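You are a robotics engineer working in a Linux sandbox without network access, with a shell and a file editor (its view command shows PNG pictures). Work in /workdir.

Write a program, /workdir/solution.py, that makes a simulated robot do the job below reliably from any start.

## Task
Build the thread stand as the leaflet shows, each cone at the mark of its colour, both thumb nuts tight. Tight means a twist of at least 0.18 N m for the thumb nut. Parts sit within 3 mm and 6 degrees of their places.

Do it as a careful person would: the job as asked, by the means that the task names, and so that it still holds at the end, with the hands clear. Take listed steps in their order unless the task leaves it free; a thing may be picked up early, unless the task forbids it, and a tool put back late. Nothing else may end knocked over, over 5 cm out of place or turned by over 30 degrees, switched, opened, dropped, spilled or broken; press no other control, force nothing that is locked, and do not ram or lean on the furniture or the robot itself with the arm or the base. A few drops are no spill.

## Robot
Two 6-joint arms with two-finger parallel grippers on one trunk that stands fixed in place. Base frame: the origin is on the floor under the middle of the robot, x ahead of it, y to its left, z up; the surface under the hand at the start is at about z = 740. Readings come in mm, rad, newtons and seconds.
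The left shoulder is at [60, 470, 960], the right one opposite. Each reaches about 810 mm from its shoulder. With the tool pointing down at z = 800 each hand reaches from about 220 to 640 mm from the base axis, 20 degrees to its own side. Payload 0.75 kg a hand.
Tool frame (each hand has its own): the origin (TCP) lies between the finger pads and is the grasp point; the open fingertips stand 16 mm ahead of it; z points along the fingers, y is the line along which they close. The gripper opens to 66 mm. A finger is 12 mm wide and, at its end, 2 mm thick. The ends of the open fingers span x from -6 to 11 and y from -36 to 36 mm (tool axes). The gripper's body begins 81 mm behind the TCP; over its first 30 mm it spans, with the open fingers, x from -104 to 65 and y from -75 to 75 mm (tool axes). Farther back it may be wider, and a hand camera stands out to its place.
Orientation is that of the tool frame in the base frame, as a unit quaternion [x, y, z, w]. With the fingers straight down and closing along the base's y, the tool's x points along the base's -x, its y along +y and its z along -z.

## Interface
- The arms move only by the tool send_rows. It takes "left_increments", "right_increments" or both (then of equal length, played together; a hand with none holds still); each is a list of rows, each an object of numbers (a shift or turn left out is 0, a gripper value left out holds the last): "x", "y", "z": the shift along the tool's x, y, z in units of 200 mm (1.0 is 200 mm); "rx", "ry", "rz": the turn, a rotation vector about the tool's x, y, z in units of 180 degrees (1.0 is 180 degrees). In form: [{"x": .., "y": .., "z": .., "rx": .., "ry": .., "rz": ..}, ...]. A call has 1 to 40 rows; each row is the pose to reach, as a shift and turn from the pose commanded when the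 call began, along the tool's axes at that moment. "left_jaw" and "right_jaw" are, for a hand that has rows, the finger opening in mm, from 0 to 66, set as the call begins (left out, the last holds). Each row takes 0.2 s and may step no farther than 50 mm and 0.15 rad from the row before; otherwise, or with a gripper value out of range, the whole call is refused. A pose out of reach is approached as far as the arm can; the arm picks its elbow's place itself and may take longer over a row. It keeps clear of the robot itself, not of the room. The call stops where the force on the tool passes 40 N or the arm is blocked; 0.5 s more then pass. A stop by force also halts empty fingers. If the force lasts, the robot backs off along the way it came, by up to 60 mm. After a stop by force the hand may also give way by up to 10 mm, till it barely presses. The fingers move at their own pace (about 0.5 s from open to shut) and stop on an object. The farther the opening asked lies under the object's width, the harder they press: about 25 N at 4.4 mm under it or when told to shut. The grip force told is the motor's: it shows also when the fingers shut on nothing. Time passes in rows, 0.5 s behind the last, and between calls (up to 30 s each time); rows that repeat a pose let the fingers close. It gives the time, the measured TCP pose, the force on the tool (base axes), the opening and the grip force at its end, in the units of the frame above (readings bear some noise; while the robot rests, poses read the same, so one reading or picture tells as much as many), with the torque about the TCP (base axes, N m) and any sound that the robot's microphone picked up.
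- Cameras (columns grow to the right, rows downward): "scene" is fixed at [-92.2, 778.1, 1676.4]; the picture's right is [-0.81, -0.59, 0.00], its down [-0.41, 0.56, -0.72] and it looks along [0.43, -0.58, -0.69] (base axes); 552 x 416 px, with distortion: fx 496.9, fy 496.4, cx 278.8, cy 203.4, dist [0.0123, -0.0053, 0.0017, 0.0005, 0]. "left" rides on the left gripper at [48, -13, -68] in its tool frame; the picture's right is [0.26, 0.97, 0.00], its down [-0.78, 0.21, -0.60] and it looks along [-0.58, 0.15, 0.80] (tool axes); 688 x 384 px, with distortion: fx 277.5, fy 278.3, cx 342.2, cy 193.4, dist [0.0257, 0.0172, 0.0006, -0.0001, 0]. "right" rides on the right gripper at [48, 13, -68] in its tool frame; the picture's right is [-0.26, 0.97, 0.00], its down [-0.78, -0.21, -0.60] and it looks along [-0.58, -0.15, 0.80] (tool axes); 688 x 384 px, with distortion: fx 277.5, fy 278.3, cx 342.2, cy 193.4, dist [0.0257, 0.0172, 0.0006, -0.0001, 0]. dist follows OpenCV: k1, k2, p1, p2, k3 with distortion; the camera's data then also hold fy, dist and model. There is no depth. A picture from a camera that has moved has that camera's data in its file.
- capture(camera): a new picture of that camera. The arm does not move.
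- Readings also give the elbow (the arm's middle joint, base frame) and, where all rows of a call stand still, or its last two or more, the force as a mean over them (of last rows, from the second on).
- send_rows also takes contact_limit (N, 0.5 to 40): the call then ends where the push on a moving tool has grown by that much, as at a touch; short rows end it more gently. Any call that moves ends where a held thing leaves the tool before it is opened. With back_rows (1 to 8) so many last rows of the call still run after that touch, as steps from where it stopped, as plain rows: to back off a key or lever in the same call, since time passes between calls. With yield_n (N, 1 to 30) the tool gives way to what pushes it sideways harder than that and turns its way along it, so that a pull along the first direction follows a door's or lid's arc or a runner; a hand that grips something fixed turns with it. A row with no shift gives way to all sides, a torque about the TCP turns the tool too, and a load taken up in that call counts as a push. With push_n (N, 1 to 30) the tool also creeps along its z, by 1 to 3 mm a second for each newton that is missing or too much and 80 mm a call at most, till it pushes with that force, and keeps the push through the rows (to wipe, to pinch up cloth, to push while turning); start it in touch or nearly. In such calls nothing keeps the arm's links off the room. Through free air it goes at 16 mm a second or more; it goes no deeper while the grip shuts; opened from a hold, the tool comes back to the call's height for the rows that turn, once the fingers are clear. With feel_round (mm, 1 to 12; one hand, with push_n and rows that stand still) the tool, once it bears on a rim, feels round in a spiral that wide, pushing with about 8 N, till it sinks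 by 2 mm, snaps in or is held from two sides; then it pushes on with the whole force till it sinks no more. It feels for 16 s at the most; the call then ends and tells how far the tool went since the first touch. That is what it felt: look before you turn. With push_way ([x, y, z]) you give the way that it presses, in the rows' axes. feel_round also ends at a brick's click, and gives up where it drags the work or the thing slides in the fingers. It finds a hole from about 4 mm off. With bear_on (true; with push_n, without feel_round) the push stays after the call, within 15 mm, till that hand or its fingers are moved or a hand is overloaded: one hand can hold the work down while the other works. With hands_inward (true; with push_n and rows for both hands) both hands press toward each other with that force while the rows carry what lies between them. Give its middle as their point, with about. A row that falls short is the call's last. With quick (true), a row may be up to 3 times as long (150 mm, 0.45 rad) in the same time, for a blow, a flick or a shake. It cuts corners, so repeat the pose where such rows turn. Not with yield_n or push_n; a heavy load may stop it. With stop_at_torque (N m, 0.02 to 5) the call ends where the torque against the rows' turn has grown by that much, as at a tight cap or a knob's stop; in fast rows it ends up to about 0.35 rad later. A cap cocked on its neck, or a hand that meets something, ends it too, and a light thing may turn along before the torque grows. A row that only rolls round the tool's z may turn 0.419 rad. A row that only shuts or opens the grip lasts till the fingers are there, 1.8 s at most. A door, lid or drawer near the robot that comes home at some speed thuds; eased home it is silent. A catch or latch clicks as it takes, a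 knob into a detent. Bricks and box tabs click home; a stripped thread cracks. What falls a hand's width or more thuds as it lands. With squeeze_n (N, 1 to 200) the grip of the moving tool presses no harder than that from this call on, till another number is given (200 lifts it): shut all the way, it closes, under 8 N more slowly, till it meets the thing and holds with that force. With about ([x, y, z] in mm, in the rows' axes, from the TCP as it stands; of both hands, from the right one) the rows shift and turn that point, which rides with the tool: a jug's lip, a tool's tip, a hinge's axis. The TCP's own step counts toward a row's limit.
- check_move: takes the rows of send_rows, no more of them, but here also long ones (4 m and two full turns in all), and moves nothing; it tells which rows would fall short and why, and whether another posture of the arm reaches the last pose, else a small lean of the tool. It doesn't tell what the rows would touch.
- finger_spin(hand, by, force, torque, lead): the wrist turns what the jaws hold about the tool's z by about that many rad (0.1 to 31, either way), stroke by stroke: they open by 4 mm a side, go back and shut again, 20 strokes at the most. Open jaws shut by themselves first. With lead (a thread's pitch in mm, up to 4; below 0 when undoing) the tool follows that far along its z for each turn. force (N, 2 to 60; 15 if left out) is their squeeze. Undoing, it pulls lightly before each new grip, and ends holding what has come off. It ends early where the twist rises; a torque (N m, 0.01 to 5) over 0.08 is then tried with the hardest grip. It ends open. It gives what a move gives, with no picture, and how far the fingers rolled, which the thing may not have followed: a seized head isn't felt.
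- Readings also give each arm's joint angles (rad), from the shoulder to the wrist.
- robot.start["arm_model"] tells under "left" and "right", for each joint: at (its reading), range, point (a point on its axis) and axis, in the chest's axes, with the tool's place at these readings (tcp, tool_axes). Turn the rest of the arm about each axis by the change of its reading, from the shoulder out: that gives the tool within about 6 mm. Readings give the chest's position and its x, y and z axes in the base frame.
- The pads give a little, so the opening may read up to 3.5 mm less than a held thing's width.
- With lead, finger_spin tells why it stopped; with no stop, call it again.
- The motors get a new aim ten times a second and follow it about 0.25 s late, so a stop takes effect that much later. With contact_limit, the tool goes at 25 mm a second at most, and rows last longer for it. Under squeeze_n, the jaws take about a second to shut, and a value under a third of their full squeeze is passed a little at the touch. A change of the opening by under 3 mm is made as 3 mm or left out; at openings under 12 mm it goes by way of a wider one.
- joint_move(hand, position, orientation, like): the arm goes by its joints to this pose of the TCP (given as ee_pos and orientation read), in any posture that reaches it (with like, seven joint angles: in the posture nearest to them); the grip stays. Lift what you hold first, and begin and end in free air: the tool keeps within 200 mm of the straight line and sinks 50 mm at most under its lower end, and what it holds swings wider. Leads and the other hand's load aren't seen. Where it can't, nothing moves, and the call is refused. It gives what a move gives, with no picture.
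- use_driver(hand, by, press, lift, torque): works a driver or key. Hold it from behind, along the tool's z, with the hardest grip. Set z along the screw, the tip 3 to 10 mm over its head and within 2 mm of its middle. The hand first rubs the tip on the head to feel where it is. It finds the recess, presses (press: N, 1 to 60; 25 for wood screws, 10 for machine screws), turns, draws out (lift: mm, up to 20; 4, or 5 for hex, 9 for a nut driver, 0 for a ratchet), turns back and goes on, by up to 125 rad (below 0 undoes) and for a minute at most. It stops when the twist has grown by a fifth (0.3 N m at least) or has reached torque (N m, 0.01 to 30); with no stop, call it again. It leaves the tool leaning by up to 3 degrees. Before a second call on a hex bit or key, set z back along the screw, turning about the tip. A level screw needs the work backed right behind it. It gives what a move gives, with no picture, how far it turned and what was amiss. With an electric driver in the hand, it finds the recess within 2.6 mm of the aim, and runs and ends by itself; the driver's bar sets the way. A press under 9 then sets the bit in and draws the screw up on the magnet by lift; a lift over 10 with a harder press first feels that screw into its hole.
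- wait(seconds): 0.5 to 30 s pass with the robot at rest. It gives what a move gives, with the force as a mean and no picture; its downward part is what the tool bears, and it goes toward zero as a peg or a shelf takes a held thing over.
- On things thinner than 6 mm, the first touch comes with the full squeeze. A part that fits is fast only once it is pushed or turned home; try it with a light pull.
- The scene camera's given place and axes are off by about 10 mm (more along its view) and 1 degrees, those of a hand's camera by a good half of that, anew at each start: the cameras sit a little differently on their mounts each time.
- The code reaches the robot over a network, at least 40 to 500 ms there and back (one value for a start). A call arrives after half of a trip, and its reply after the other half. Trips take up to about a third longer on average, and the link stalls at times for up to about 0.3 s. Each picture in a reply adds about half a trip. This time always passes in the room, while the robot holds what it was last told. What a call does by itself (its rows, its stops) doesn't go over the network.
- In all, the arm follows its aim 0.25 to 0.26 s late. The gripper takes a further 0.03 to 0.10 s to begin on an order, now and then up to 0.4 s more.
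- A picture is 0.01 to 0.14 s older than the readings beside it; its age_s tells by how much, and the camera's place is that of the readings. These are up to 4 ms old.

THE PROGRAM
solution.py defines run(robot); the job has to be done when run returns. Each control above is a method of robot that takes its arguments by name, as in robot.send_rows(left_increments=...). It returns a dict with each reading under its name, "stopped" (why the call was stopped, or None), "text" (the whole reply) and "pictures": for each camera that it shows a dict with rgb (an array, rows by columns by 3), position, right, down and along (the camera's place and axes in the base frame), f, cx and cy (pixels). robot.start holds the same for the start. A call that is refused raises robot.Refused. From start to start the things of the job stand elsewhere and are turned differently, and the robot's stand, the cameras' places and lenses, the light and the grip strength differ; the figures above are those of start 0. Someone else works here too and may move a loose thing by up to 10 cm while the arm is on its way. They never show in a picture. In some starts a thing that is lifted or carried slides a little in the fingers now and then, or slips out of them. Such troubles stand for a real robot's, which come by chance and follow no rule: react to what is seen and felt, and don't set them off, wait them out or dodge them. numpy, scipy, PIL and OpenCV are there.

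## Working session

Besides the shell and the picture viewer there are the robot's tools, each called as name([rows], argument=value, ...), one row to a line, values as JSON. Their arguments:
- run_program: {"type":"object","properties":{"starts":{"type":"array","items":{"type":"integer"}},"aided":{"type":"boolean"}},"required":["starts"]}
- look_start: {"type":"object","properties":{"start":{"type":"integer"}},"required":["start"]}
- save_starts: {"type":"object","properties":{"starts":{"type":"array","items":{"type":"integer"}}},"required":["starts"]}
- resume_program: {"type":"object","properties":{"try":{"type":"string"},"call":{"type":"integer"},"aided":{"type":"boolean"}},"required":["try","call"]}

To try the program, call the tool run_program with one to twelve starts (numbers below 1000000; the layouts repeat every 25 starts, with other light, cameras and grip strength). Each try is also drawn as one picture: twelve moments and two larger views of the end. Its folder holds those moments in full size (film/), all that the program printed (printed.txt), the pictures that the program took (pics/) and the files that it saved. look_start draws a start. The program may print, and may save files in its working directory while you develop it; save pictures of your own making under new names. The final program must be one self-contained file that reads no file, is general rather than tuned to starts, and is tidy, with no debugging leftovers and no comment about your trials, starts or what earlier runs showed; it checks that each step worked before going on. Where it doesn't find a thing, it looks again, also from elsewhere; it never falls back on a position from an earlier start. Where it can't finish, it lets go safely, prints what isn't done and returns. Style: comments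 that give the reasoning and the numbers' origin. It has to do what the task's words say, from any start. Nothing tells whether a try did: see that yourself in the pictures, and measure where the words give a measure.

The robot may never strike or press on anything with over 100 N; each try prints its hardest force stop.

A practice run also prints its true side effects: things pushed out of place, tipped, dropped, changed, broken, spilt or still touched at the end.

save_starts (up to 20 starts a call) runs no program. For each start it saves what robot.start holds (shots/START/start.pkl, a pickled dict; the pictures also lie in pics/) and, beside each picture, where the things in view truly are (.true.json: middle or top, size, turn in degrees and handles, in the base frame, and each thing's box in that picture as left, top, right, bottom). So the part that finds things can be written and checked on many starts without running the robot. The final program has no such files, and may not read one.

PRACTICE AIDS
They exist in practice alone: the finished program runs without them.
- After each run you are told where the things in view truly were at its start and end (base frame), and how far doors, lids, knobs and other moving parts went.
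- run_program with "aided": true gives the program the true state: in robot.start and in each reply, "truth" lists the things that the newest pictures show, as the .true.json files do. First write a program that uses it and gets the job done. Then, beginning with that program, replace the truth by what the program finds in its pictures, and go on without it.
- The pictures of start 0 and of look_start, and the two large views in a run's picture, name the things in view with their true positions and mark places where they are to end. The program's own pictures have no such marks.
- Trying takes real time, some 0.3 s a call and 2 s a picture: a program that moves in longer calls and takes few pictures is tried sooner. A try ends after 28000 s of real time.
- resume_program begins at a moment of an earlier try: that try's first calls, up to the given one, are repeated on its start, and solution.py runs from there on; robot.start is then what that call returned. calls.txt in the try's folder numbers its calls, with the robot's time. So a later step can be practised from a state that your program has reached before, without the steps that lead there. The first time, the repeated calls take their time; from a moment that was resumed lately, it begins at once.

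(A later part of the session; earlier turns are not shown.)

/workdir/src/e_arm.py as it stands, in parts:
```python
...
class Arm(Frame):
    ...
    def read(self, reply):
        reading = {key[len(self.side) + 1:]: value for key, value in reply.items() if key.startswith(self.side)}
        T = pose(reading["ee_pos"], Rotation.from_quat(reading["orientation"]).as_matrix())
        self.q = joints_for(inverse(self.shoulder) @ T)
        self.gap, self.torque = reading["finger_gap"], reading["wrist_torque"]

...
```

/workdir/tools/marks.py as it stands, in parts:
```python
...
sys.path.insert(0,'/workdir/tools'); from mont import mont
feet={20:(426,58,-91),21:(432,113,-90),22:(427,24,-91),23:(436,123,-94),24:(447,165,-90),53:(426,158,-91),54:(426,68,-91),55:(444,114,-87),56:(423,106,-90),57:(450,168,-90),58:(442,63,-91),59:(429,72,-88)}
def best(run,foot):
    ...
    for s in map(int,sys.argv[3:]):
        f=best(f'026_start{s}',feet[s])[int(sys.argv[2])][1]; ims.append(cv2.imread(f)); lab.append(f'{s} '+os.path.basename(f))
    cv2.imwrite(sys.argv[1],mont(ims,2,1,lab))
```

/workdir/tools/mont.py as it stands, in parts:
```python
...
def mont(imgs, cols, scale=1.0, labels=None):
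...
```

```bash
cd /workdir && cat src/i_handle.py
```

```text
# ----------------------------------------------------------------------------
# Handling: looking round, picking, carrying, fitting and screwing parts.
# ----------------------------------------------------------------------------

# Tool poses (x, y, z, azimuth, lean), higher than any part, whose pictures cover the work place.
SURVEY = {"left": [(300, 200, 1080, 0, 5), (420, 140, 1060, 10, 10), (440, 420, 1070, -10, 15),
                   (270, 450, 1080, -25, 0)],
          "right": [(400, -100, 1040, 45, 15), (270, -40, 1080, 10, 0), (400, -220, 1050, 10, 12),
                    (270, -260, 1060, 15, 0)]}
PARKED = {"left": (250, 560, 1060, 0, 5), "right": (250, -400, 1040, 0, 5)}

# On its place: how a part may be off by its play, or by not being quite down.
PLAY = {DISH: spread(0.5, 2, 1), HOLDER: spread(0.5, 2, 1), POST: POST_PLAY + spread(0, 2),
        CONE: spread(1.5, 2, 1), BAR: spread(2, 2, 0.4, 0.4), NUT: spread(0.7, 2, 1)}

# The twist read on a free nut is the wrist's friction, up to 0.07 N m with a noise of 0.025.
# Once the nut bears on the bar it grows by about 0.6 N m a radian; 0.18 is asked for.
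# A grip of 25 N slips at about 0.3, and then reads anything from there down.
BEARING, ENOUGH, TIGHT = 0.13, 0.24, 0.33
TURN_STEP = 0.11
PITCH, MOST_TURNS = 1.0, 11         # an M6 thread; the nut has under 7 mm to go


def tool_at(x, y, z, azimuth, lean):
    return pose((x, y, z), leaning(azimuth * DEG, lean * DEG))


class Place:
    """Where a part belongs, on a parent or on the bench (None).  The part goes on from rise mm
    higher up, finds its way in from catch mm off, and comes to rest short mm too high."""

    def __init__(self, name, kind, parent, local, rise=0.0, catch=1.0, short=0.0):
        self.name, self.kind, self.parent, self.local = name, kind, parent, local
        self.rise, self.catch, self.short = rise, catch, short
        self.part, self.done, self.faults = None, False, 0
        self.twists = []        # those read while a nut was turned here

    @property
    def pose(self):
        return self.parent.pose @ self.local if self.parent else self.local

    def gates(self, arm):
        """The points of the part that have to find their way in, one after the other.  Each
        comes with a function: the part's pose as that point enters, aimed an offset beside."""
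        return [(np.zeros(3), lambda offset: shifted(self.pose, (*offset, self.rise)))] if self.rise else []


def is_tight(twists):
    """A nut keeps the highest twist that it has been given.  Three readings have to show that,
    or the last two; the longer the fingers have been slipping, the less margin is asked."""
    bearing = sorted(twist for twist in twists if twist > BEARING)
    return sum(twists[-2:]) / 2 > TIGHT or sum(bearing[-3:]) / 3 > max(TIGHT - 0.007 * len(bearing), ENOUGH)


class Hunt:
    """Where to try next for a hole that is believed at offset 0: each try that
    meets the rim makes the offsets within catch of it less likely."""

    def __init__(self, catch):
        self.catch = catch
        self.offsets = np.dstack(np.mgrid[-14:15, -14:15]).reshape(-1, 2) * catch / 3
        self.odds = (1 + (self.offsets ** 2).sum(1) / catch ** 2 / 3) ** -2.5

    def caught(self, offsets):
        return np.exp(-(cdist(offsets, self.offsets) / self.catch) ** 4)

    def best(self):
        return self.offsets[np.argmax(self.caught(self.offsets) @ self.odds)]

    def failed(self, offsets):
        self.odds *= 1 - 0.85 * self.caught(offsets).mean(0)


class Handler(Planner):
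    def travel(self, arm, T):
        arm.find_aim()
        arm.follow(self.route(arm, arm.joints(T)))

    def park(self, arm):
        T = tool_at(*PARKED[arm.side])
        if np.linalg.norm((arm.pose - T)[:3, 3]) > 40:
            self.travel(arm, T)

    def by_nearness(self, point):
        return sorted(self.arms, key=lambda arm: np.linalg.norm(arm.shoulder[:3, 3] - point))

    def go_see(self, arm, *view):
        """Takes the arm to a vantage and looks.  Gives the shot, or None if there is no vantage."""
        T = self.vantage(arm, *view)
        if T is None:
            return None
        self.travel(arm, T)
        if arm.gap < FULL_GAP - 3 and not arm.load:
            arm.set_jaw(FULL_GAP)
        return self.look(arm)

    def inspect(self, points, distance, slant, arms=None):
        """Goes to look at these points with the first arm that has a view of them.  Gives the shot, or None."""
        for arm in arms or self.by_nearness(np.mean(points, 0)):
            self.park(arm.other)
            shot = self.go_see(arm, points, distance, slant)
            if shot:
                return shot
        return None

    def survey(self):
        """Looks over the work place with both hands.  A second survey starts afresh, from other places."""
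        shots = []
        self.belief.forget()
        for part in self.parts:
            part.lost = part is not self.leaflet
        self.park(self.right)
        for arm in self.arms:
            for place in SURVEY[arm.side]:
                other = self.random.uniform(-1, 1, 5) * (40, 50, 0, 25, 5) * min(self.setbacks, 1)
                self.travel(arm, tool_at(*place + other))
                shots.append(self.shoot(arm, fingers=True))
            self.park(arm)
        self.chart(shots)

    def seek(self):
        """Takes some looks for lost parts: at what may be one, else where they are likeliest by then."""
        points = apply(self.leaflet.pose, WORK_PLACE)
        near, followed = cdist(points, points) < 90, []
        for looks in itertools.count():
            hints = [hint for hint in self.trace()
                     if sum(np.linalg.norm(hint.mean(0) - old) < 50 for old in followed) < 4]
            if not self.lost() or looks == 10:
                return
            # From this far all of the part is in view, and the fingers are above it however it stands.
            distance = 190 + 0.8 * max(max(part.kind.high[2], part.kind.radius) for part in self.lost())
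            if hints:
                followed.append(hints[0].mean(0))
                self.inspect(hints[0], distance, self.random.uniform(18, 40))
            else:
                patch = near[np.argmax(near @ self.odds)]
                self.inspect(points[patch], max(distance, 290), self.random.uniform(15, 40))
                self.odds[patch] *= 0.6

    def pick(self, move):
        arm, part, hold, planned = move.arm, move.part, move.hold, move.part.pose

        def tool(distance):
            return backed(part.pose @ move.grip, distance)

        def still_there():
            shot = self.look(arm)
            if part not in self.known() or np.linalg.norm((part.pose - planned)[:3, 3]) > 8:
                raise Trouble(f"the {part.kind.name} has been moved")
            return part in shot.fits

        self.park(arm.other)
        if arm.gap > hold.opening + 3:
            arm.set_jaw(hold.opening)
        far = arm.joints(tool(APPROACH + 90))       # a first look, before the hand is among the things
        if in_range(far, 0.05) and self.clearance(arm, far, arm.gap, travelling=True) > 15:
            self.travel(arm, tool(APPROACH + 90))
            still_there()
        self.travel(arm, tool(APPROACH))
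        if arm.gap < hold.opening - 3:
            arm.set_jaw(hold.opening)
        seen = still_there()
        arm.way_out = arm.pose[:3, 3]
        arm.glide(tool(APPROACH / 3))
        if not (still_there() or seen):
            self.lose(part)
            raise Trouble(f"the {part.kind.name} is not in view")
        arm.glide(tool(5), 4)
        arm.settle(tool(0), hold.pinch)
        self.grip(arm, part, hold.length if abs(move.grip[2, 1]) > 0.9 else hold.width)
        # The pads centre the part and set it parallel to themselves.
        pinch, lift = pose(hold.pinch), raised(arm.pose, part.lift)
        off = untwist(inverse(arm.pose @ pinch) @ part.pose @ move.grip @ pinch) * (1, 0, 1, 0, 1, 0)
        local = pinch @ twist(off) @ inverse(move.grip @ pinch)
        slip = part.kind.slip(inverse(local) @ pinch)
        part.rest(arm, local, slip / 30, slip, 0)
        arm.load, arm.held_gap, arm.pinch, arm.way_out = part, arm.gap, hold.pinch, lift[:3, 3]
        arm.glide(lift, 5, free=False)
        arm.way_out = None
        self.look(arm)

    def grip(self, arm, part, width):
        arm.set_jaw(0)
        if not -4 < arm.gap - width < 2:       # the pads give by up to 3.5 mm
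            raise Trouble(f"the fingers missed the {part.kind.name}")

    def face(self, arm, place):
        """Of the turns about its axis that leave the load the same, takes the best for this place as its own."""
        part = arm.load
        scores, grips = self.rate(arm, part.kind, place.pose[None], inverse(part.local)[None], place.rise)
        if scores[0, 0] == -np.inf:
            raise Trouble(f"the {part.kind.name} cannot be set down as it is held")
        part.rename(inverse(grips[0, 0] @ part.local))
        part.held_at(part.local)

    def witnesses(self, arm, place):
        """The hand's own camera looks down along a post, and can hardly tell a slide in the fingers from
        a swing.  So the other hand watches from the side, if it can get there.  Gives a list of it, or none."""
        points = apply(place.pose, np.outer((25, 60, 100, 140, POST_TOP), UP))
        with contextlib.suppress(Trouble):
            if place.kind is POST and place.rise and any(
                    self.go_see(arm.other, points, distance, 60, arm.pose[:3, 1]) for distance in (270, 360)):
                return [arm.other]
        return []

    def put(self, arm, place):
        part, planned, offset = arm.load, place.pose, (0, 0)

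        def tool(height):
            return shifted(place.pose, (*offset, height)) @ inverse(part.local)

        def off_place():
            return (part.pose - place.pose)[:3, 3]

        def watch():
            for eye in eyes:
                self.look(eye)

        self.park(arm.other)
        self.face(arm, place)
        self.travel(arm, tool(place.rise + 22))
        self.look(arm)
        eyes = self.witnesses(arm, place) + [arm]
        if place.parent and (place.parent not in self.known() or np.linalg.norm((place.pose - planned)[:3, 3]) > 8):
            raise Trouble(f"the {place.parent.kind.name} has been moved")
        arm.way_out = tool(place.rise + 22)[:3, 3]
        for hole, entry in place.gates(arm):
            self.thread(arm, hole, entry, place.catch, watch)
        if place.rise and place.catch < 2:      # a snug part shows where its pin truly is
            offset = off_place()[:2]
        height, last = off_place()[2], place.short + 4
        for height in np.linspace(height, last, int(np.ceil((height - last) / 25)) + 1)[1:] if height > last else []:
            arm.glide(tool(height), 5, free=False)
        for press, allowed in ((1.5, 3.5), (5.0, 10.0 + 4 * self.setbacks)):      # let go a little high, it drops home
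            arm.glide(tool(place.short - press), 2.5, free=False)
            watch()
            highest = (apply(part.pose, part.kind.outline) - apply(place.pose, part.kind.outline))[:, 2].max()
            if highest < place.short + allowed:
                return self.release(arm, place)
        raise Trouble(f"the {part.kind.name} does not go down")

    def thread(self, arm, hole, entry, catch, watch):
        """Taps until this point of the load has gone in by half the depth of a tap, and not down beside its way in."""
        part, hunt = arm.load, Hunt(catch)
        for _ in range(12):
            offset = hunt.best()
            beside = arm.tap(entry(offset) @ inverse(part.local), apply(part.local, hole), 0.4 * catch)
            watch()
            off = apply(part.pose, hole) - apply(entry((0, 0)), hole)
            if off[2] < -TAP / 2 and np.linalg.norm(off[:2]) < catch + 4:
                return
            hunt.failed([offset + beside, off[:2]])
            arm.glide(raised(arm.pose, TAP - off[2]), 4, free=False)
            watch()
        raise Trouble(f"the {part.kind.name} does not go on")

    def release(self, arm, place):
        part, way_out = arm.load, backed(arm.pose, APPROACH)
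        self.seat(part, place)
        arm.load, arm.way_out = None, way_out[:3, 3]
        arm.set_jaw(arm.opening)
        arm.glide(way_out, 7)
        arm.way_out = None
        self.look(arm)

    def seat(self, part, place):
        """Takes a part that has left the fingers to be on this place, till pictures tell better."""
        if part.fallen:
            part.rest(None, part.pose, part.kind.askew(3), part.kind.askew(3), LIFT)
        elif place.parent is None:
            level = standing(*part.pose[:2, 3], part.kind.lowest(place.pose), yaw_of(part.pose))
            part.stand(level, part.kind.level(2 + 10 * tilt_of(part.pose)))
        else:
            local, play = inverse(place.parent.pose) @ raised(place.pose, place.short), PLAY[part.kind]
            part.rest(place.parent, local, play / 2, play, place.rise + 16)
            part.place, place.part, place.twists = place, part, []
            self.foot.loosen(FOOT.level(0.5))

    def stroke(self, arm, nut):
        """Tool poses about a nut's foot for one clockwise stroke.  The fingers point straight down
        if the arm reaches that far; else they lean, and the whole hand swings round the nut."""
        angles = np.arange(20, -21, -1) * TURN_STEP
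        azimuth = np.arctan2(*(nut.pose - arm.shoulder)[1::-1, 3])
        for lean in np.array([0, 15, 20, 25, 30, 35, 40]) * DEG:
            grips = pose((13 + 5 * np.sin(lean)) * UP, leaning(azimuth + angles, lean)) @ pose(-11 * UP)
            q = arm.joints(np.array([shifted(grips, nut.pose[:3, 3] + height * UP) for height in (-7, 0, 45)]))
            good = (in_range(q, 0.05) & (np.abs(q[..., 3]) < 1.1)).all(0)
            good &= self.clearance(arm, q[1], HOLDS[NUT].opening, [nut]) > NARROW
            within = np.abs(angles) < np.abs(angles[~good]).min(initial=np.inf)
            if within.sum() * TURN_STEP > 1.6:
                return grips[within]
        raise Trouble(f"the {arm.side} arm cannot turn the {nut.kind.name}")

    def tighten(self, place):
        """Screws a nut down stroke by stroke, till the twist shows that it is tight.  Once it bears, the
        twist is read after each row, and the fingers grip anew before they can work their way off it."""
        nut, twists = place.part, place.twists
        arm = self.by_nearness(nut.pose[:3, 3])[0]
        grips, done = self.stroke(arm, nut), 0

        def tools(height=0.0):
            return shifted(grips, nut.pose[:3, 3] + height * UP)

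        self.park(arm.other)
        self.travel(arm, tools(40)[0])
        arm.set_jaw(HOLDS[NUT].opening)
        if nut not in self.look(arm).fits:
            raise Trouble(f"the {nut.kind.name} is not in view")
        arm.way_out = arm.pose[:3, 3]
        arm.glide(tools(4)[0], 6)
        for _ in range(int(2 * np.pi * MOST_TURNS / (TURN_STEP * (len(grips) - 1)))):
            if done:
                arm.follow(arm.joints(tools(2))[done::-1])
            self.look(arm)
            arm.settle(tools()[0], 11 * UP)
            self.grip(arm, nut, HOLDS[NUT].width)
            path, done, slow = arm.joints(tools()) - arm.joints(tools()[0]) + arm.q, 0, 0
            while done < len(path) - 1 and slow < 6 and not is_tight(twists):
                rows = path[done + 1:][:4 if max(twists[-4:], default=0) < BEARING else 1]
                arm.follow(rows, free=False)
                twists.append(arm.torque[2])
                done, slow = done + len(rows), slow + (len(rows) == 1)
            arm.way_out = tools(40)[done][:3, 3]
            arm.set_jaw(arm.opening)
            nut.local = raised(nut.local, -PITCH * done * TURN_STEP / (2 * np.pi))
            nut.loosen(spread(0.2, 0.5))
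            if is_tight(twists):
                break
        arm.glide(tools(40)[done], 6)
        arm.way_out = None
        if not is_tight(twists):
            raise Trouble(f"the {nut.kind.name} does not get tight")
```

```bash
cd /workdir && cat src/j_job.py; cat tools/off75.py tools/offfinal.py
```

```text
# ----------------------------------------------------------------------------
# The job: the leaflet's steps, and what to do when one of them fails.
# ----------------------------------------------------------------------------

SEAT = 16.3         # the height on the foot at which dishes and posts come to rest
STUD = POST_TOP - POST_SHOULDER
NUT_SHORT = 6.6     # a nut slides onto the stud's plain tip; this much is left to screw
MOST_SETBACKS, MOST_ACTIONS = 10, 160       # setbacks in a row; the job takes about 50 actions


class Span(Place):
    """The bar's place.  The posts have some play, so it is reckoned from where their tops are."""

    def __init__(self, foot, posts):
        super().__init__("the guide bar", BAR, foot, None, STUD)
        self.posts = posts

    def points(self, height):
        return np.array([apply((place.part or place).pose, height * UP) for place in self.posts])

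    @staticmethod
    def level(left, right):
        return standing(*(left + right) / 2, np.arctan2(right[0] - left[0], left[1] - right[1]))

    @property
    def pose(self):
        return self.level(*self.points(POST_SHOULDER))

    def gates(self, arm):
        """The studs need not be quite as far apart as the holes.  So the bar dips toward the arm, by
        nearly two taps' depth over its length: that end goes on first and can then draw its post along."""
        near = int(arm.side == "right")
        dip = turn(0, -0.95 * TAP / SOCKETS[near])

        def gate(end):
            hole = np.array([0, SOCKETS[end], 0])

            def entry(offset):
                tips = self.points(POST_TOP)
                tips[end, :2] += offset
                return pose(tips[end], self.level(*tips)[:3, :3] @ dip) @ pose(-hole)

            return hole, entry

        return [gate(near), gate(1 - near)]


class Job(Handler):
    def __init__(self, robot):
        super().__init__(robot)

        def on_foot(kind, sides, ys, seat, top, catch):
            return [Place(f"the {side} {kind.name}", kind, self.foot, pose((0, y, seat)), top - seat, catch)
                    for side, y in zip(sides, ys)]

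        three, two = ("left", "middle", "right"), ("left", "right")
        dishes = on_foot(DISH, three, SPINDLES, SEAT, SPINDLE_TOP, 1.0)
        holders = on_foot(HOLDER, three, SPINDLES, SEAT + HUB_TOP, SPINDLE_TOP, 1.0)
        posts = on_foot(POST, two, SOCKETS, SEAT, SOCKET_TOP, 1.8)
        self.cones = on_foot(CONE, three, SPINDLES, SEAT + 3, SPINDLE_TOP, 4.0)
        self.span = Span(self.foot, posts)
        self.nuts = [Place(f"the {side} {NUT.name}", NUT, self.bar, pose((0, y, BAR_TOP)),
                           STUD - BAR_TOP, 1.0, NUT_SHORT) for side, y in zip(two, SOCKETS)]
        # Within a step of the leaflet the tall parts go on from the right, away from the arm that brings them.
        self.steps = [dishes, holders, *([place] for place in [*posts[::-1], *self.cones[::-1], self.span, *self.nuts])]
        self.places = sum(self.steps, [])
        self.surveyed = self.nuts_out = False
        self.goals = []         # where the part in the hand is to go, once for each try

    def open_places(self):
        step = next((step for step in self.steps if not all(place.done for place in step)), [])
        return [place for place in step if not place.done]

    def loose(self, kind):
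        return [part for part in self.known() if part.kind is kind and part.place not in self.places]

    def before(self, goal):
        """Poses for the loose parts that will be on the stand by the time of this place."""
        earlier = [place for place in self.places[:self.places.index(goal)]
                   if not place.part and place.kind is not goal.kind]
        return {part: place.pose for kind in HOLDS
                for part, place in zip(self.loose(kind), (place for place in earlier if place.kind is kind))}

    def cone_for(self, place):
        """Pairs the loose cones with the free marks so that the colours, as logarithms, differ least."""
        free, cones = [spot for spot in range(3) if not self.cones[spot].part], self.loose(CONE)
        for part, spot, points in ([(self.foot, spot, MARKS[spot] - (1, 0, 0)) for spot in free]
                                   + [(cone, 0, [(0, 0, 180), (40, 0, 60), (-40, 0, 60)]) for cone in cones]):
            if part.colour(spot) is None:
                self.inspect(apply(part.pose, points), self.random.uniform(150, 200), self.random.uniform(45, 60))
        colours = [self.foot.colour(spot) for spot in free] + [cone.colour() for cone in cones]
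        if len(cones) < len(free) or any(colour is None for colour in colours):
            raise Trouble("the colours of cones and marks are not all seen")
        unlike = cdist(*np.split(np.log(np.array(colours) + 15), 2), "sqeuclidean")
        order = min(itertools.permutations(range(len(free))), key=lambda order: np.trace(unlike[:, order]))
        return cones[order[free.index(self.cones.index(place))]]

    def direct(self, parts, places):
        """The best move of one of these parts to one of these places, with that place."""
        poses, rise = np.array([place.pose for place in places]), max((place.rise for place in places), default=0)
        options = [(move, place) for part in parts
                   for move, place in zip(self.moves(part, poses, rise), places) if move]
        return max(options, key=lambda option: option[0].score, default=None)

    def toward(self, part, place, meanwhile=()):
        return self.relays(part, place.pose[None], place.rise, meanwhile)

    def aside(self, move):
        return move and (move, Place("a free spot", move.part.kind, None, move.goal))

    def behind(self, T):
        return (inverse(self.foot.pose) @ T)[0, 3] > FOOT.high[0]

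    def bring_out_nut(self):
        """The nuts lie behind the foot, where the finished stand will bar the way.  Gives a move that takes
        one out of there, to where it can later go straight to a stud: the left one, unless that has its nut."""
        later = self.before(self.nuts[0])
        nuts = [nut for nut in self.loose(NUT) if self.behind(nut.pose)]
        with self.supposing(later):
            served = self.direct([nut for nut in self.loose(NUT) if nut not in nuts], self.nuts[:1])
        for place in self.nuts[::-1] if served else self.nuts:
            move = best_of(move for nut in nuts for move in self.toward(nut, place, later)
                           if not self.behind(move.goal))
            if move:
                return self.aside(move)
        return None

    def clear_way(self, parts, places):
        """A move that takes a cone, or a small part, out of the way of these parts to these places."""
        options = []
        for other in self.loose(CONE) + self.loose(NUT) + self.loose(HOLDER):
            with self.without(other):
                if other in parts or not self.direct(parts, places):
                    continue
            goal = next(place for place in self.places if place.kind is other.kind and not place.part)
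            for move in self.toward(other, goal, self.before(goal)):
                with self.supposing({other: move.goal}):
                    then = self.direct(parts, places)
                if then:
                    move.score = min(move.score, then[0].score) + 0.2 * (move.score + then[0].score)
                    options.append(move)
        return self.aside(best_of(options))

    def shunt(self, parts, places):
        """A move of a part from its spindle to an open one that these parts
        cannot reach, if one of them can then take its place."""
        for old in self.places:
            if old.kind is places[0].kind and old.kind in (DISH, HOLDER) and old.part:
                with self.without(old.part):
                    then = self.direct(parts, [old])
                found = then and self.direct([old.part], places)
                if found:
                    found[0].score = min(found[0].score, then[0].score) - 3     # it takes one more fit
                    yield found

    def shelves(self, part, arms, sway=0.0):
        """The places where a part can wait upright."""
        if part.kind is BAR:
            return [Place("its rests", BAR, None, raised(self.rests.pose, REST_TOP))]
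        if part.kind is POST:
            slots = [Place("the rack", POST, self.rack, pose((x, 0, RACK_FLOOR)), RACK_LIFT - 16, 1.8)
                     for x in RACK_SLOTS]
            return [slot for slot in slots if self.distance(apply(slot.pose, [100 * UP]), 30, [part])[0] > 10]
        return [Place("a free spot", part.kind, None, T) for T in self.spots(part, [arms], 120, 0, sway)]

    def righting(self, part, places):
        """A move that stands a fallen part up.  The hand can turn it by little more than a right angle,
        and not toward every side, so it may first have to be laid down another way round."""
        sway = 9 / max(2 * part.kind.radius, part.kind.high[2])     # let go, it tips home by 9 mm at most
        goals = [place for place in places if place.kind is POST is part.kind] + self.shelves(part, self.arms, sway)
        found = self.direct([part], goals)
        if found and found[0].score > 3 or not goals:
            return found
        poses = np.array([goal.pose for goal in goals[:16]])
        other = best_of(self.relays(part, poses, LIFT, (), part.kind.lies[1] * DEG, sway))
        if not found and (not other or other.score < 0):
            found = self.clear_way([part], goals[:16])
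        return self.aside(other) if other and (not found or other.score > found[0].score + 3) else found

    def next_move(self, places):
        kind = places[0].kind
        for part in self.known():
            found = part.fallen and part.kind in FALLEN_HOLDS and self.righting(part, places)
            if found:
                return found
        parts = [self.cone_for(places[0])] if kind is CONE else self.loose(kind)
        if kind is POST and not self.nuts_out:
            found = self.bring_out_nut()
            if found:
                return found
            self.nuts_out = True
        found = self.direct(parts, places)
        if found and found[0].score > 4:
            return found
        relays = [move for part in parts for place in places if kind not in (POST, BAR)
                  for move in self.toward(part, place)]
        detours = [self.aside(best_of(relays)), *self.shunt(parts, places)]
        if not found and not any(detours):
            return self.clear_way(parts, places)
        # A tight grip is worth a detour if that is much better.
        return max(filter(None, [found, *detours]), key=lambda option: option[0].score + 4 * (option is found))

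    def refuge(self, arm):
        """Where to set down a load that cannot go on its place, so that it can be gripped anew."""
        part = arm.load
        beds = [Place("a free spot", part.kind, None, T) for tilt in part.kind.lies[:2][-1:]
                for T in self.spots(part, [[arm]], 200, tilt * DEG)]
        for places in (self.shelves(part, [arm]), beds):
            poses = np.array([place.pose for place in places]).reshape(-1, 4, 4)
            scores = self.rate(arm, part.kind, poses, inverse(part.local)[None], LIFT)[0][:, 0]
            scores -= np.linalg.norm((poses - part.pose)[:, :3, 3], axis=1) / 60
            if scores.max(initial=-np.inf) > -np.inf:
                return places[scores.argmax()]
        raise Trouble(f"there is no room for the {part.kind.name}")

    def seated(self, place):
        """Whether pictures show the part on its place, well within the 3 mm and 6 degrees allowed."""
        part, middle, fits = place.part, place.kind.high[2] / 2 * UP, []
        for slant in (60, 45, 70, 35):      # it takes one clear view or two fair ones
            shot = self.inspect(apply(part.pose, part.kind.outline[::5] * (1.3, 1, 1) + 3 * UP),
                                150 + 1.2 * part.kind.high.max(), slant)
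            fits += [shot.fits[part]] if shot and part in shot.fits else []
            if len(fits) == 2 or fits and fits[0].support > SURE:
                off = inverse(place.pose) @ part.pose
                free = UP if part.kind is NUT else 1       # a nut that got tight is on its stud
                return np.linalg.norm((apply(off, middle) - middle) * free) < 2.4 and tilt_of(off) < 4.5 * DEG
        self.lose(part)
        raise Trouble(f"{place.name} is not seen on its place")

    def finish(self, place):
        """Checks a part that has been put on.  One that sits badly is taken up and put on again,
        twice at most: if it then still looks the same, the fault is likelier in the measuring."""
        if place.kind is NUT and not is_tight(place.twists):
            self.tighten(place)
        if self.seated(place) or place.faults == 2:
            place.done, self.setbacks = True, 0
            return
        place.faults += 1
        again = place.kind is not NUT and self.direct([place.part], [place])
        if again:
            self.fetch(*again)

    def fetch(self, move, place):
        if place is self.span:      # the hand will not see both studs while it holds the bar
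            for tip in place.points(POST_TOP):
                self.inspect([tip + 3 * UP], 190, 50, [move.arm])
        self.goals = [place, place]
        self.pick(move)

    def advance(self):
        """Takes the next action, going by the state of things alone."""
        loaded, places = [arm for arm in self.arms if arm.load], self.open_places()
        if not self.surveyed:
            self.survey()
            self.surveyed = True
        if self.lost() and (not loaded or self.foot.lost):
            self.seek()
            for part in self.known():
                self.claim(part)
        if loaded:
            self.put(loaded[0], self.goals.pop() if self.goals and not self.foot.lost else self.refuge(loaded[0]))
        elif self.foot.lost or self.lost() and self.setbacks < 3:     # later it may come to light as others go
            raise Trouble(f"the {self.lost()[0].kind.name} is not found")
        elif any(place.part for place in places):
            self.finish(next(place for place in places if place.part))
        else:
            found = self.next_move(places)
            if not found:
                raise Trouble(f"no way is found to bring {places[0].name}")
            self.fetch(*found)

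    def claim(self, part):
        """Whether a loose part is on an open place, or over its pin, and is then taken to sit there."""
        for place in self.open_places():
            off = (part.pose - place.pose)[:3, 3]
            if (place.kind is part.kind and not (place.part or part.place or part.fallen)
                    and np.linalg.norm(off[:2]) < 4 and -5 < off[2] < place.rise + 25):
                self.seat(part, place)
                return True
        return False

    def trace(self):
        """A lost part may also be on an open place after all, if the last shots show one there."""
        for part, place in itertools.product(self.lost(), self.open_places()):
            T = raised(place.pose, place.short)
            if (part.lost and part.kind is place.kind and not place.part and not self.foot.lost
                    and self.confirm(self.trail, part.kind, T, PLAY[part.kind])[0] > SURE):
                part.stand(T, spread())
                self.seat(part, place)
        return super().trace()

    def withdraw(self, arm):
        """After a setback: takes stock of the fingers, and leaves the way the hand came in."""
        if arm.dropped():
            part, arm.load = arm.load, None
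            if not self.claim(part):
                self.lose(part)
        if arm.bumped:      # most likely on a cone that has been moved
            arm.bumped = False
            for cone in self.loose(CONE):
                if cone is not arm.load and np.linalg.norm((cone.pose - arm.pose)[:2, 3]) < 200:
                    self.lose(cone)
        if not arm.load and arm.gap < arm.opening - 3:
            arm.set_jaw(arm.opening)
        if arm.way_out is not None:
            goal, arm.way_out = pose(arm.way_out, arm.pose[:3, :3]), None
            arm.glide(goal, 5, free=False)
            self.look(arm)

    def attempt(self, action, *arguments):
        """Runs an action, and gets the hands clear if it fails.  A fit or a plan that
        has nothing to work on (ValueError) is such a failure too."""
        troubles = Trouble, ValueError, self.left.robot.Refused
        try:
            action(*arguments)
        except troubles as trouble:
            print(f"Setback: {trouble}")
            self.setbacks += 1
            for arm in self.arms:
                with contextlib.suppress(*troubles):
                    self.withdraw(arm)

    def build(self):
        for _ in range(MOST_ACTIONS):
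            if self.open_places() and self.setbacks < MOST_SETBACKS:
                self.attempt(self.advance)
        for arm in self.arms * 3:
            if arm.load:
                self.attempt(lambda: self.put(arm, self.refuge(arm)))
            self.attempt(self.park, arm)
        left = [place.name for place in self.places if not place.done]
        print("Not done: " + ", ".join(left) if left else "The thread stand is built and both thumb nuts are tight.")
        for place in self.places:
            if place.done and place.faults == 2:
                print(f"It is not certain that {place.name} sits right.")


def run(robot):
    Job(robot).build()
import glob,pickle,sys,time,json
__name__='x'
exec(open('/workdir/tools/offplan.py').read())
def state75(dx=0,dy=0,dyaw=0):
    w=Job(Fake(pickle.load(open('/workdir/shots/0/start.pkl','rb'))))
    S=lambda p,x,y,z=740,a=0: p.stand(standing(x,y,z,a*DEG),spread())
    S(w.foot,437,80,740,1); S(w.leaflet,650,55); S(w.rack,575.5,245.5,740,-6); S(w.bar,310,89,754,-1); S(w.rests,310,89,740,-1)
    for p,x in zip(w.of(POST),RACK_SLOTS): p.rest(w.rack,pose((x,0,RACK_FLOOR)),spread(),spread(),RACK_LIFT)
    for p,xy in zip(w.of(NUT),((596,-50),(530,-49))): S(p,*xy)
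    c=w.of(CONE); S(c[1],308,452); S(c[2],457,363); c[0].rest(None,CONE.lying(642+dx,249+dy,(-98+dyaw)*DEG,96*DEG),spread(),spread(),LIFT)
    for p,pl in [*zip(w.of(DISH),w.steps[0]),*zip(w.of(HOLDER),w.steps[1][1:])]:
        p.stand(pl.pose,spread()); w.seat(p,pl); pl.done=True
    S(w.of(HOLDER)[2],726,331)
    for k,q in enumerate(c): q.colours=[(0,2,np.eye(3)[k]*100+20)]; w.foot.colours.append((k,2,np.eye(3)[k]*100+20))
    for a in w.arms: a.q=a.joints(tool_at(*PARKED[a.side]))
    return w
# replays pictures of a try of the final program (no replies saved) through the present code
import glob,pickle,sys,time,json,os
for f in sorted(glob.glob('/workdir/src/[a-z]_*.py')): exec(open(f).read())
exec(open('/workdir/tools/devlib.py').read())
from around import pics
class Fake:
    def __init__(s,start): s.start=start
    def capture(s,camera): return {'pictures':{camera:s.pic}}
def begin(run):
    st=int(run.split('start')[-1]); r=Fake(pickle.load(open(f'/workdir/shots/{st}/start.pkl','rb'))); w=Job(r); w.r=r; w.mounts={a:a.camera.local.copy() for a in w.arms}; return w
def stage(w,f,gap=66.):
    c=json.load(open(f[:-3]+'json')); c['rgb']=cv2.imread(f)[:,:,::-1]; w.r.pic=c; arm=w.left if 'left' in f else w.right
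    T=pose(c['position'],Rotation.from_matrix(np.array([c['right'],c['down'],c['along']]).T).as_matrix())
    arm.q=joints_for(inverse(arm.shoulder)@T@inverse(w.mounts[arm])); arm.gap=gap; arm.other.q=arm.other.joints(tool_at(*PARKED[arm.other.side])); return arm
def survey(w,files):
    shots=[]; w.belief.forget()
    for part in w.parts: part.lost=part is not w.leaflet
    for f in files: shots.append(w.shoot(stage(w,f),True))
    try: w.chart(shots)
    except Trouble as e: print('TROUBLE',e)
    return shots
```

```bash
cd /workdir && python - <<'E'
import re
s=open('tools/marks.py').read()
s=s.replace("59:(429,72,-88)}","59:(429,72,-88),60:(436,61,-92),61:(439,69,-90),62:(442,57,-89),63:(444,164,-88),64:(436,69,-86),65:(400,168,-90),66:(429,82,-90),67:(430,56,-90),68:(429,155,-93),69:(451,63,-91),76:(448,104,-91)}")
s=s.replace("best(f'026_start{s}',feet[s])","best(os.path.basename(sorted(glob.glob(f'/workdir/runs/*_start{s}'))[-1]),feet[s])")
open('tools/marks.py','w').write(s)
E
ls runs | tail -16; OMP_NUM_THREADS=1 python tools/marks.py v/m1.png 0 60 61 62 63 64 65; OMP_NUM_THREADS=1 python tools/marks.py v/m2.png 0 66 67 68 69 76
```

```text
026_start59
027_start20
028_start56
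029_start56
030_start60
030_start61
030_start62
030_start63
030_start64
030_start65
030_start66
030_start67
030_start68
030_start69
030_start75
030_start76
```

View /workdir/v/m1.png

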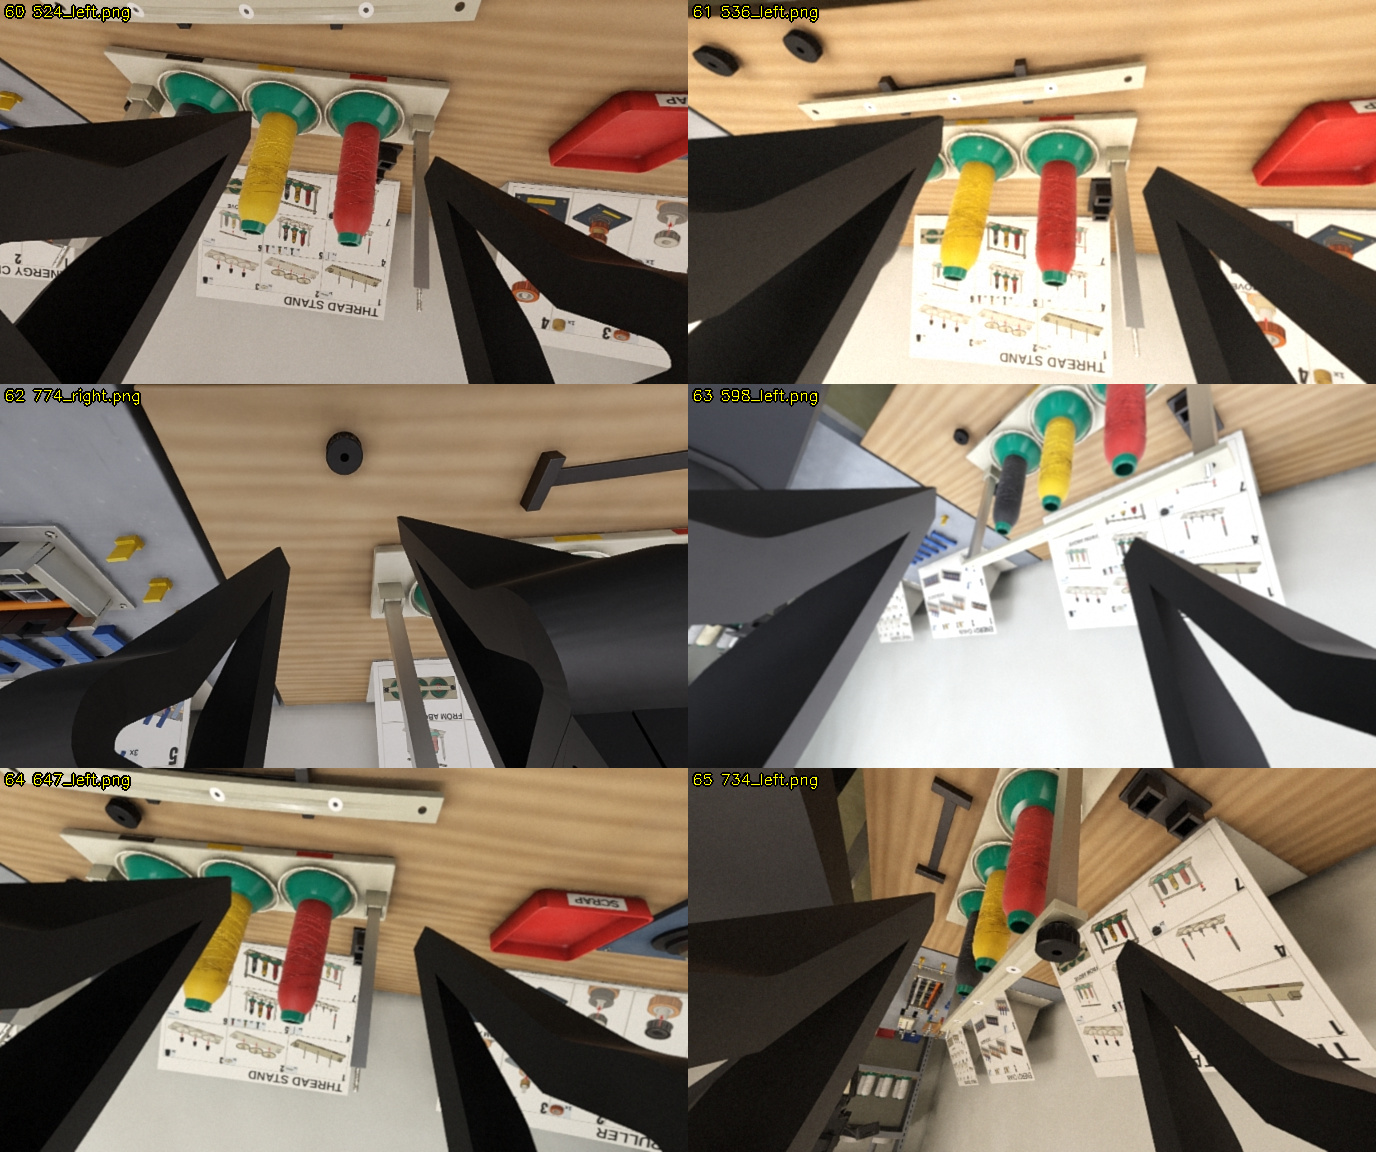

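View /workdir/v/m2.png

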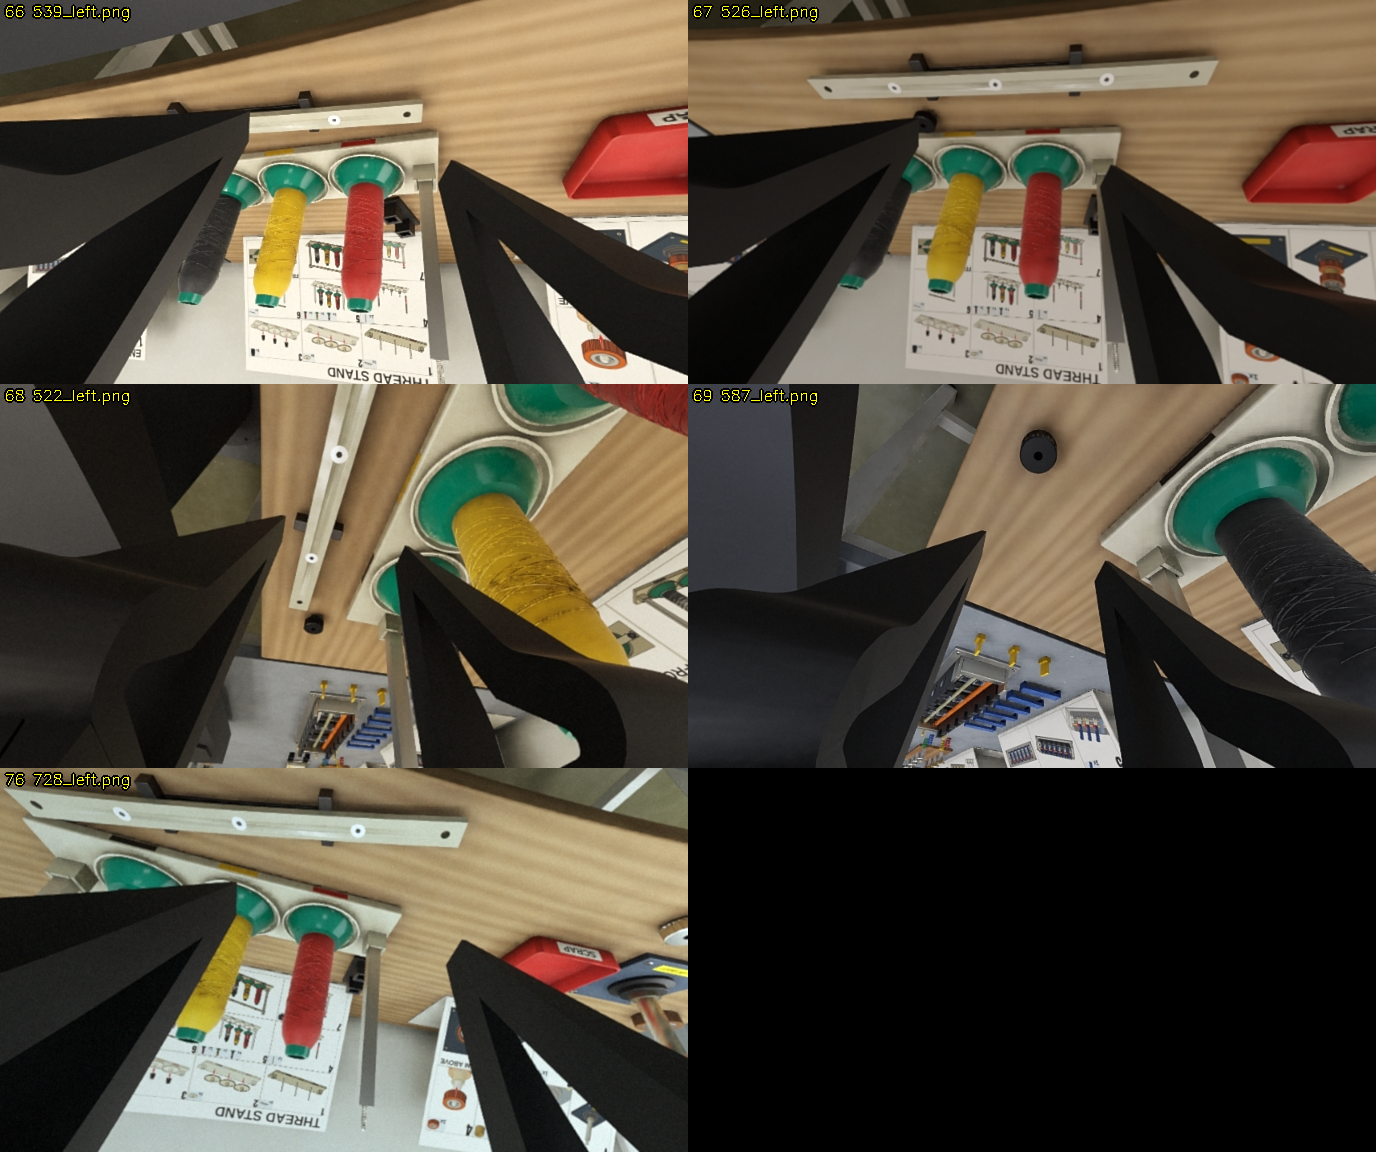

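```bash
cd /workdir && OMP_NUM_THREADS=1 python - <<'E'
import sys; sys.path.insert(0,'tools')
from marks import *
ims=[];lab=[]
for s in (62,63,65,69):
    b=best(f'030_start{s}',feet[s])
    for k in (1,3,6):
        ims.append(cv2.imread(b[k][1])); lab.append(f'{s} '+os.path.basename(b[k][1]))
cv2.imwrite('v/m3.png',mont(ims,3,0.75,lab))
E
```

```text
(no output)
```

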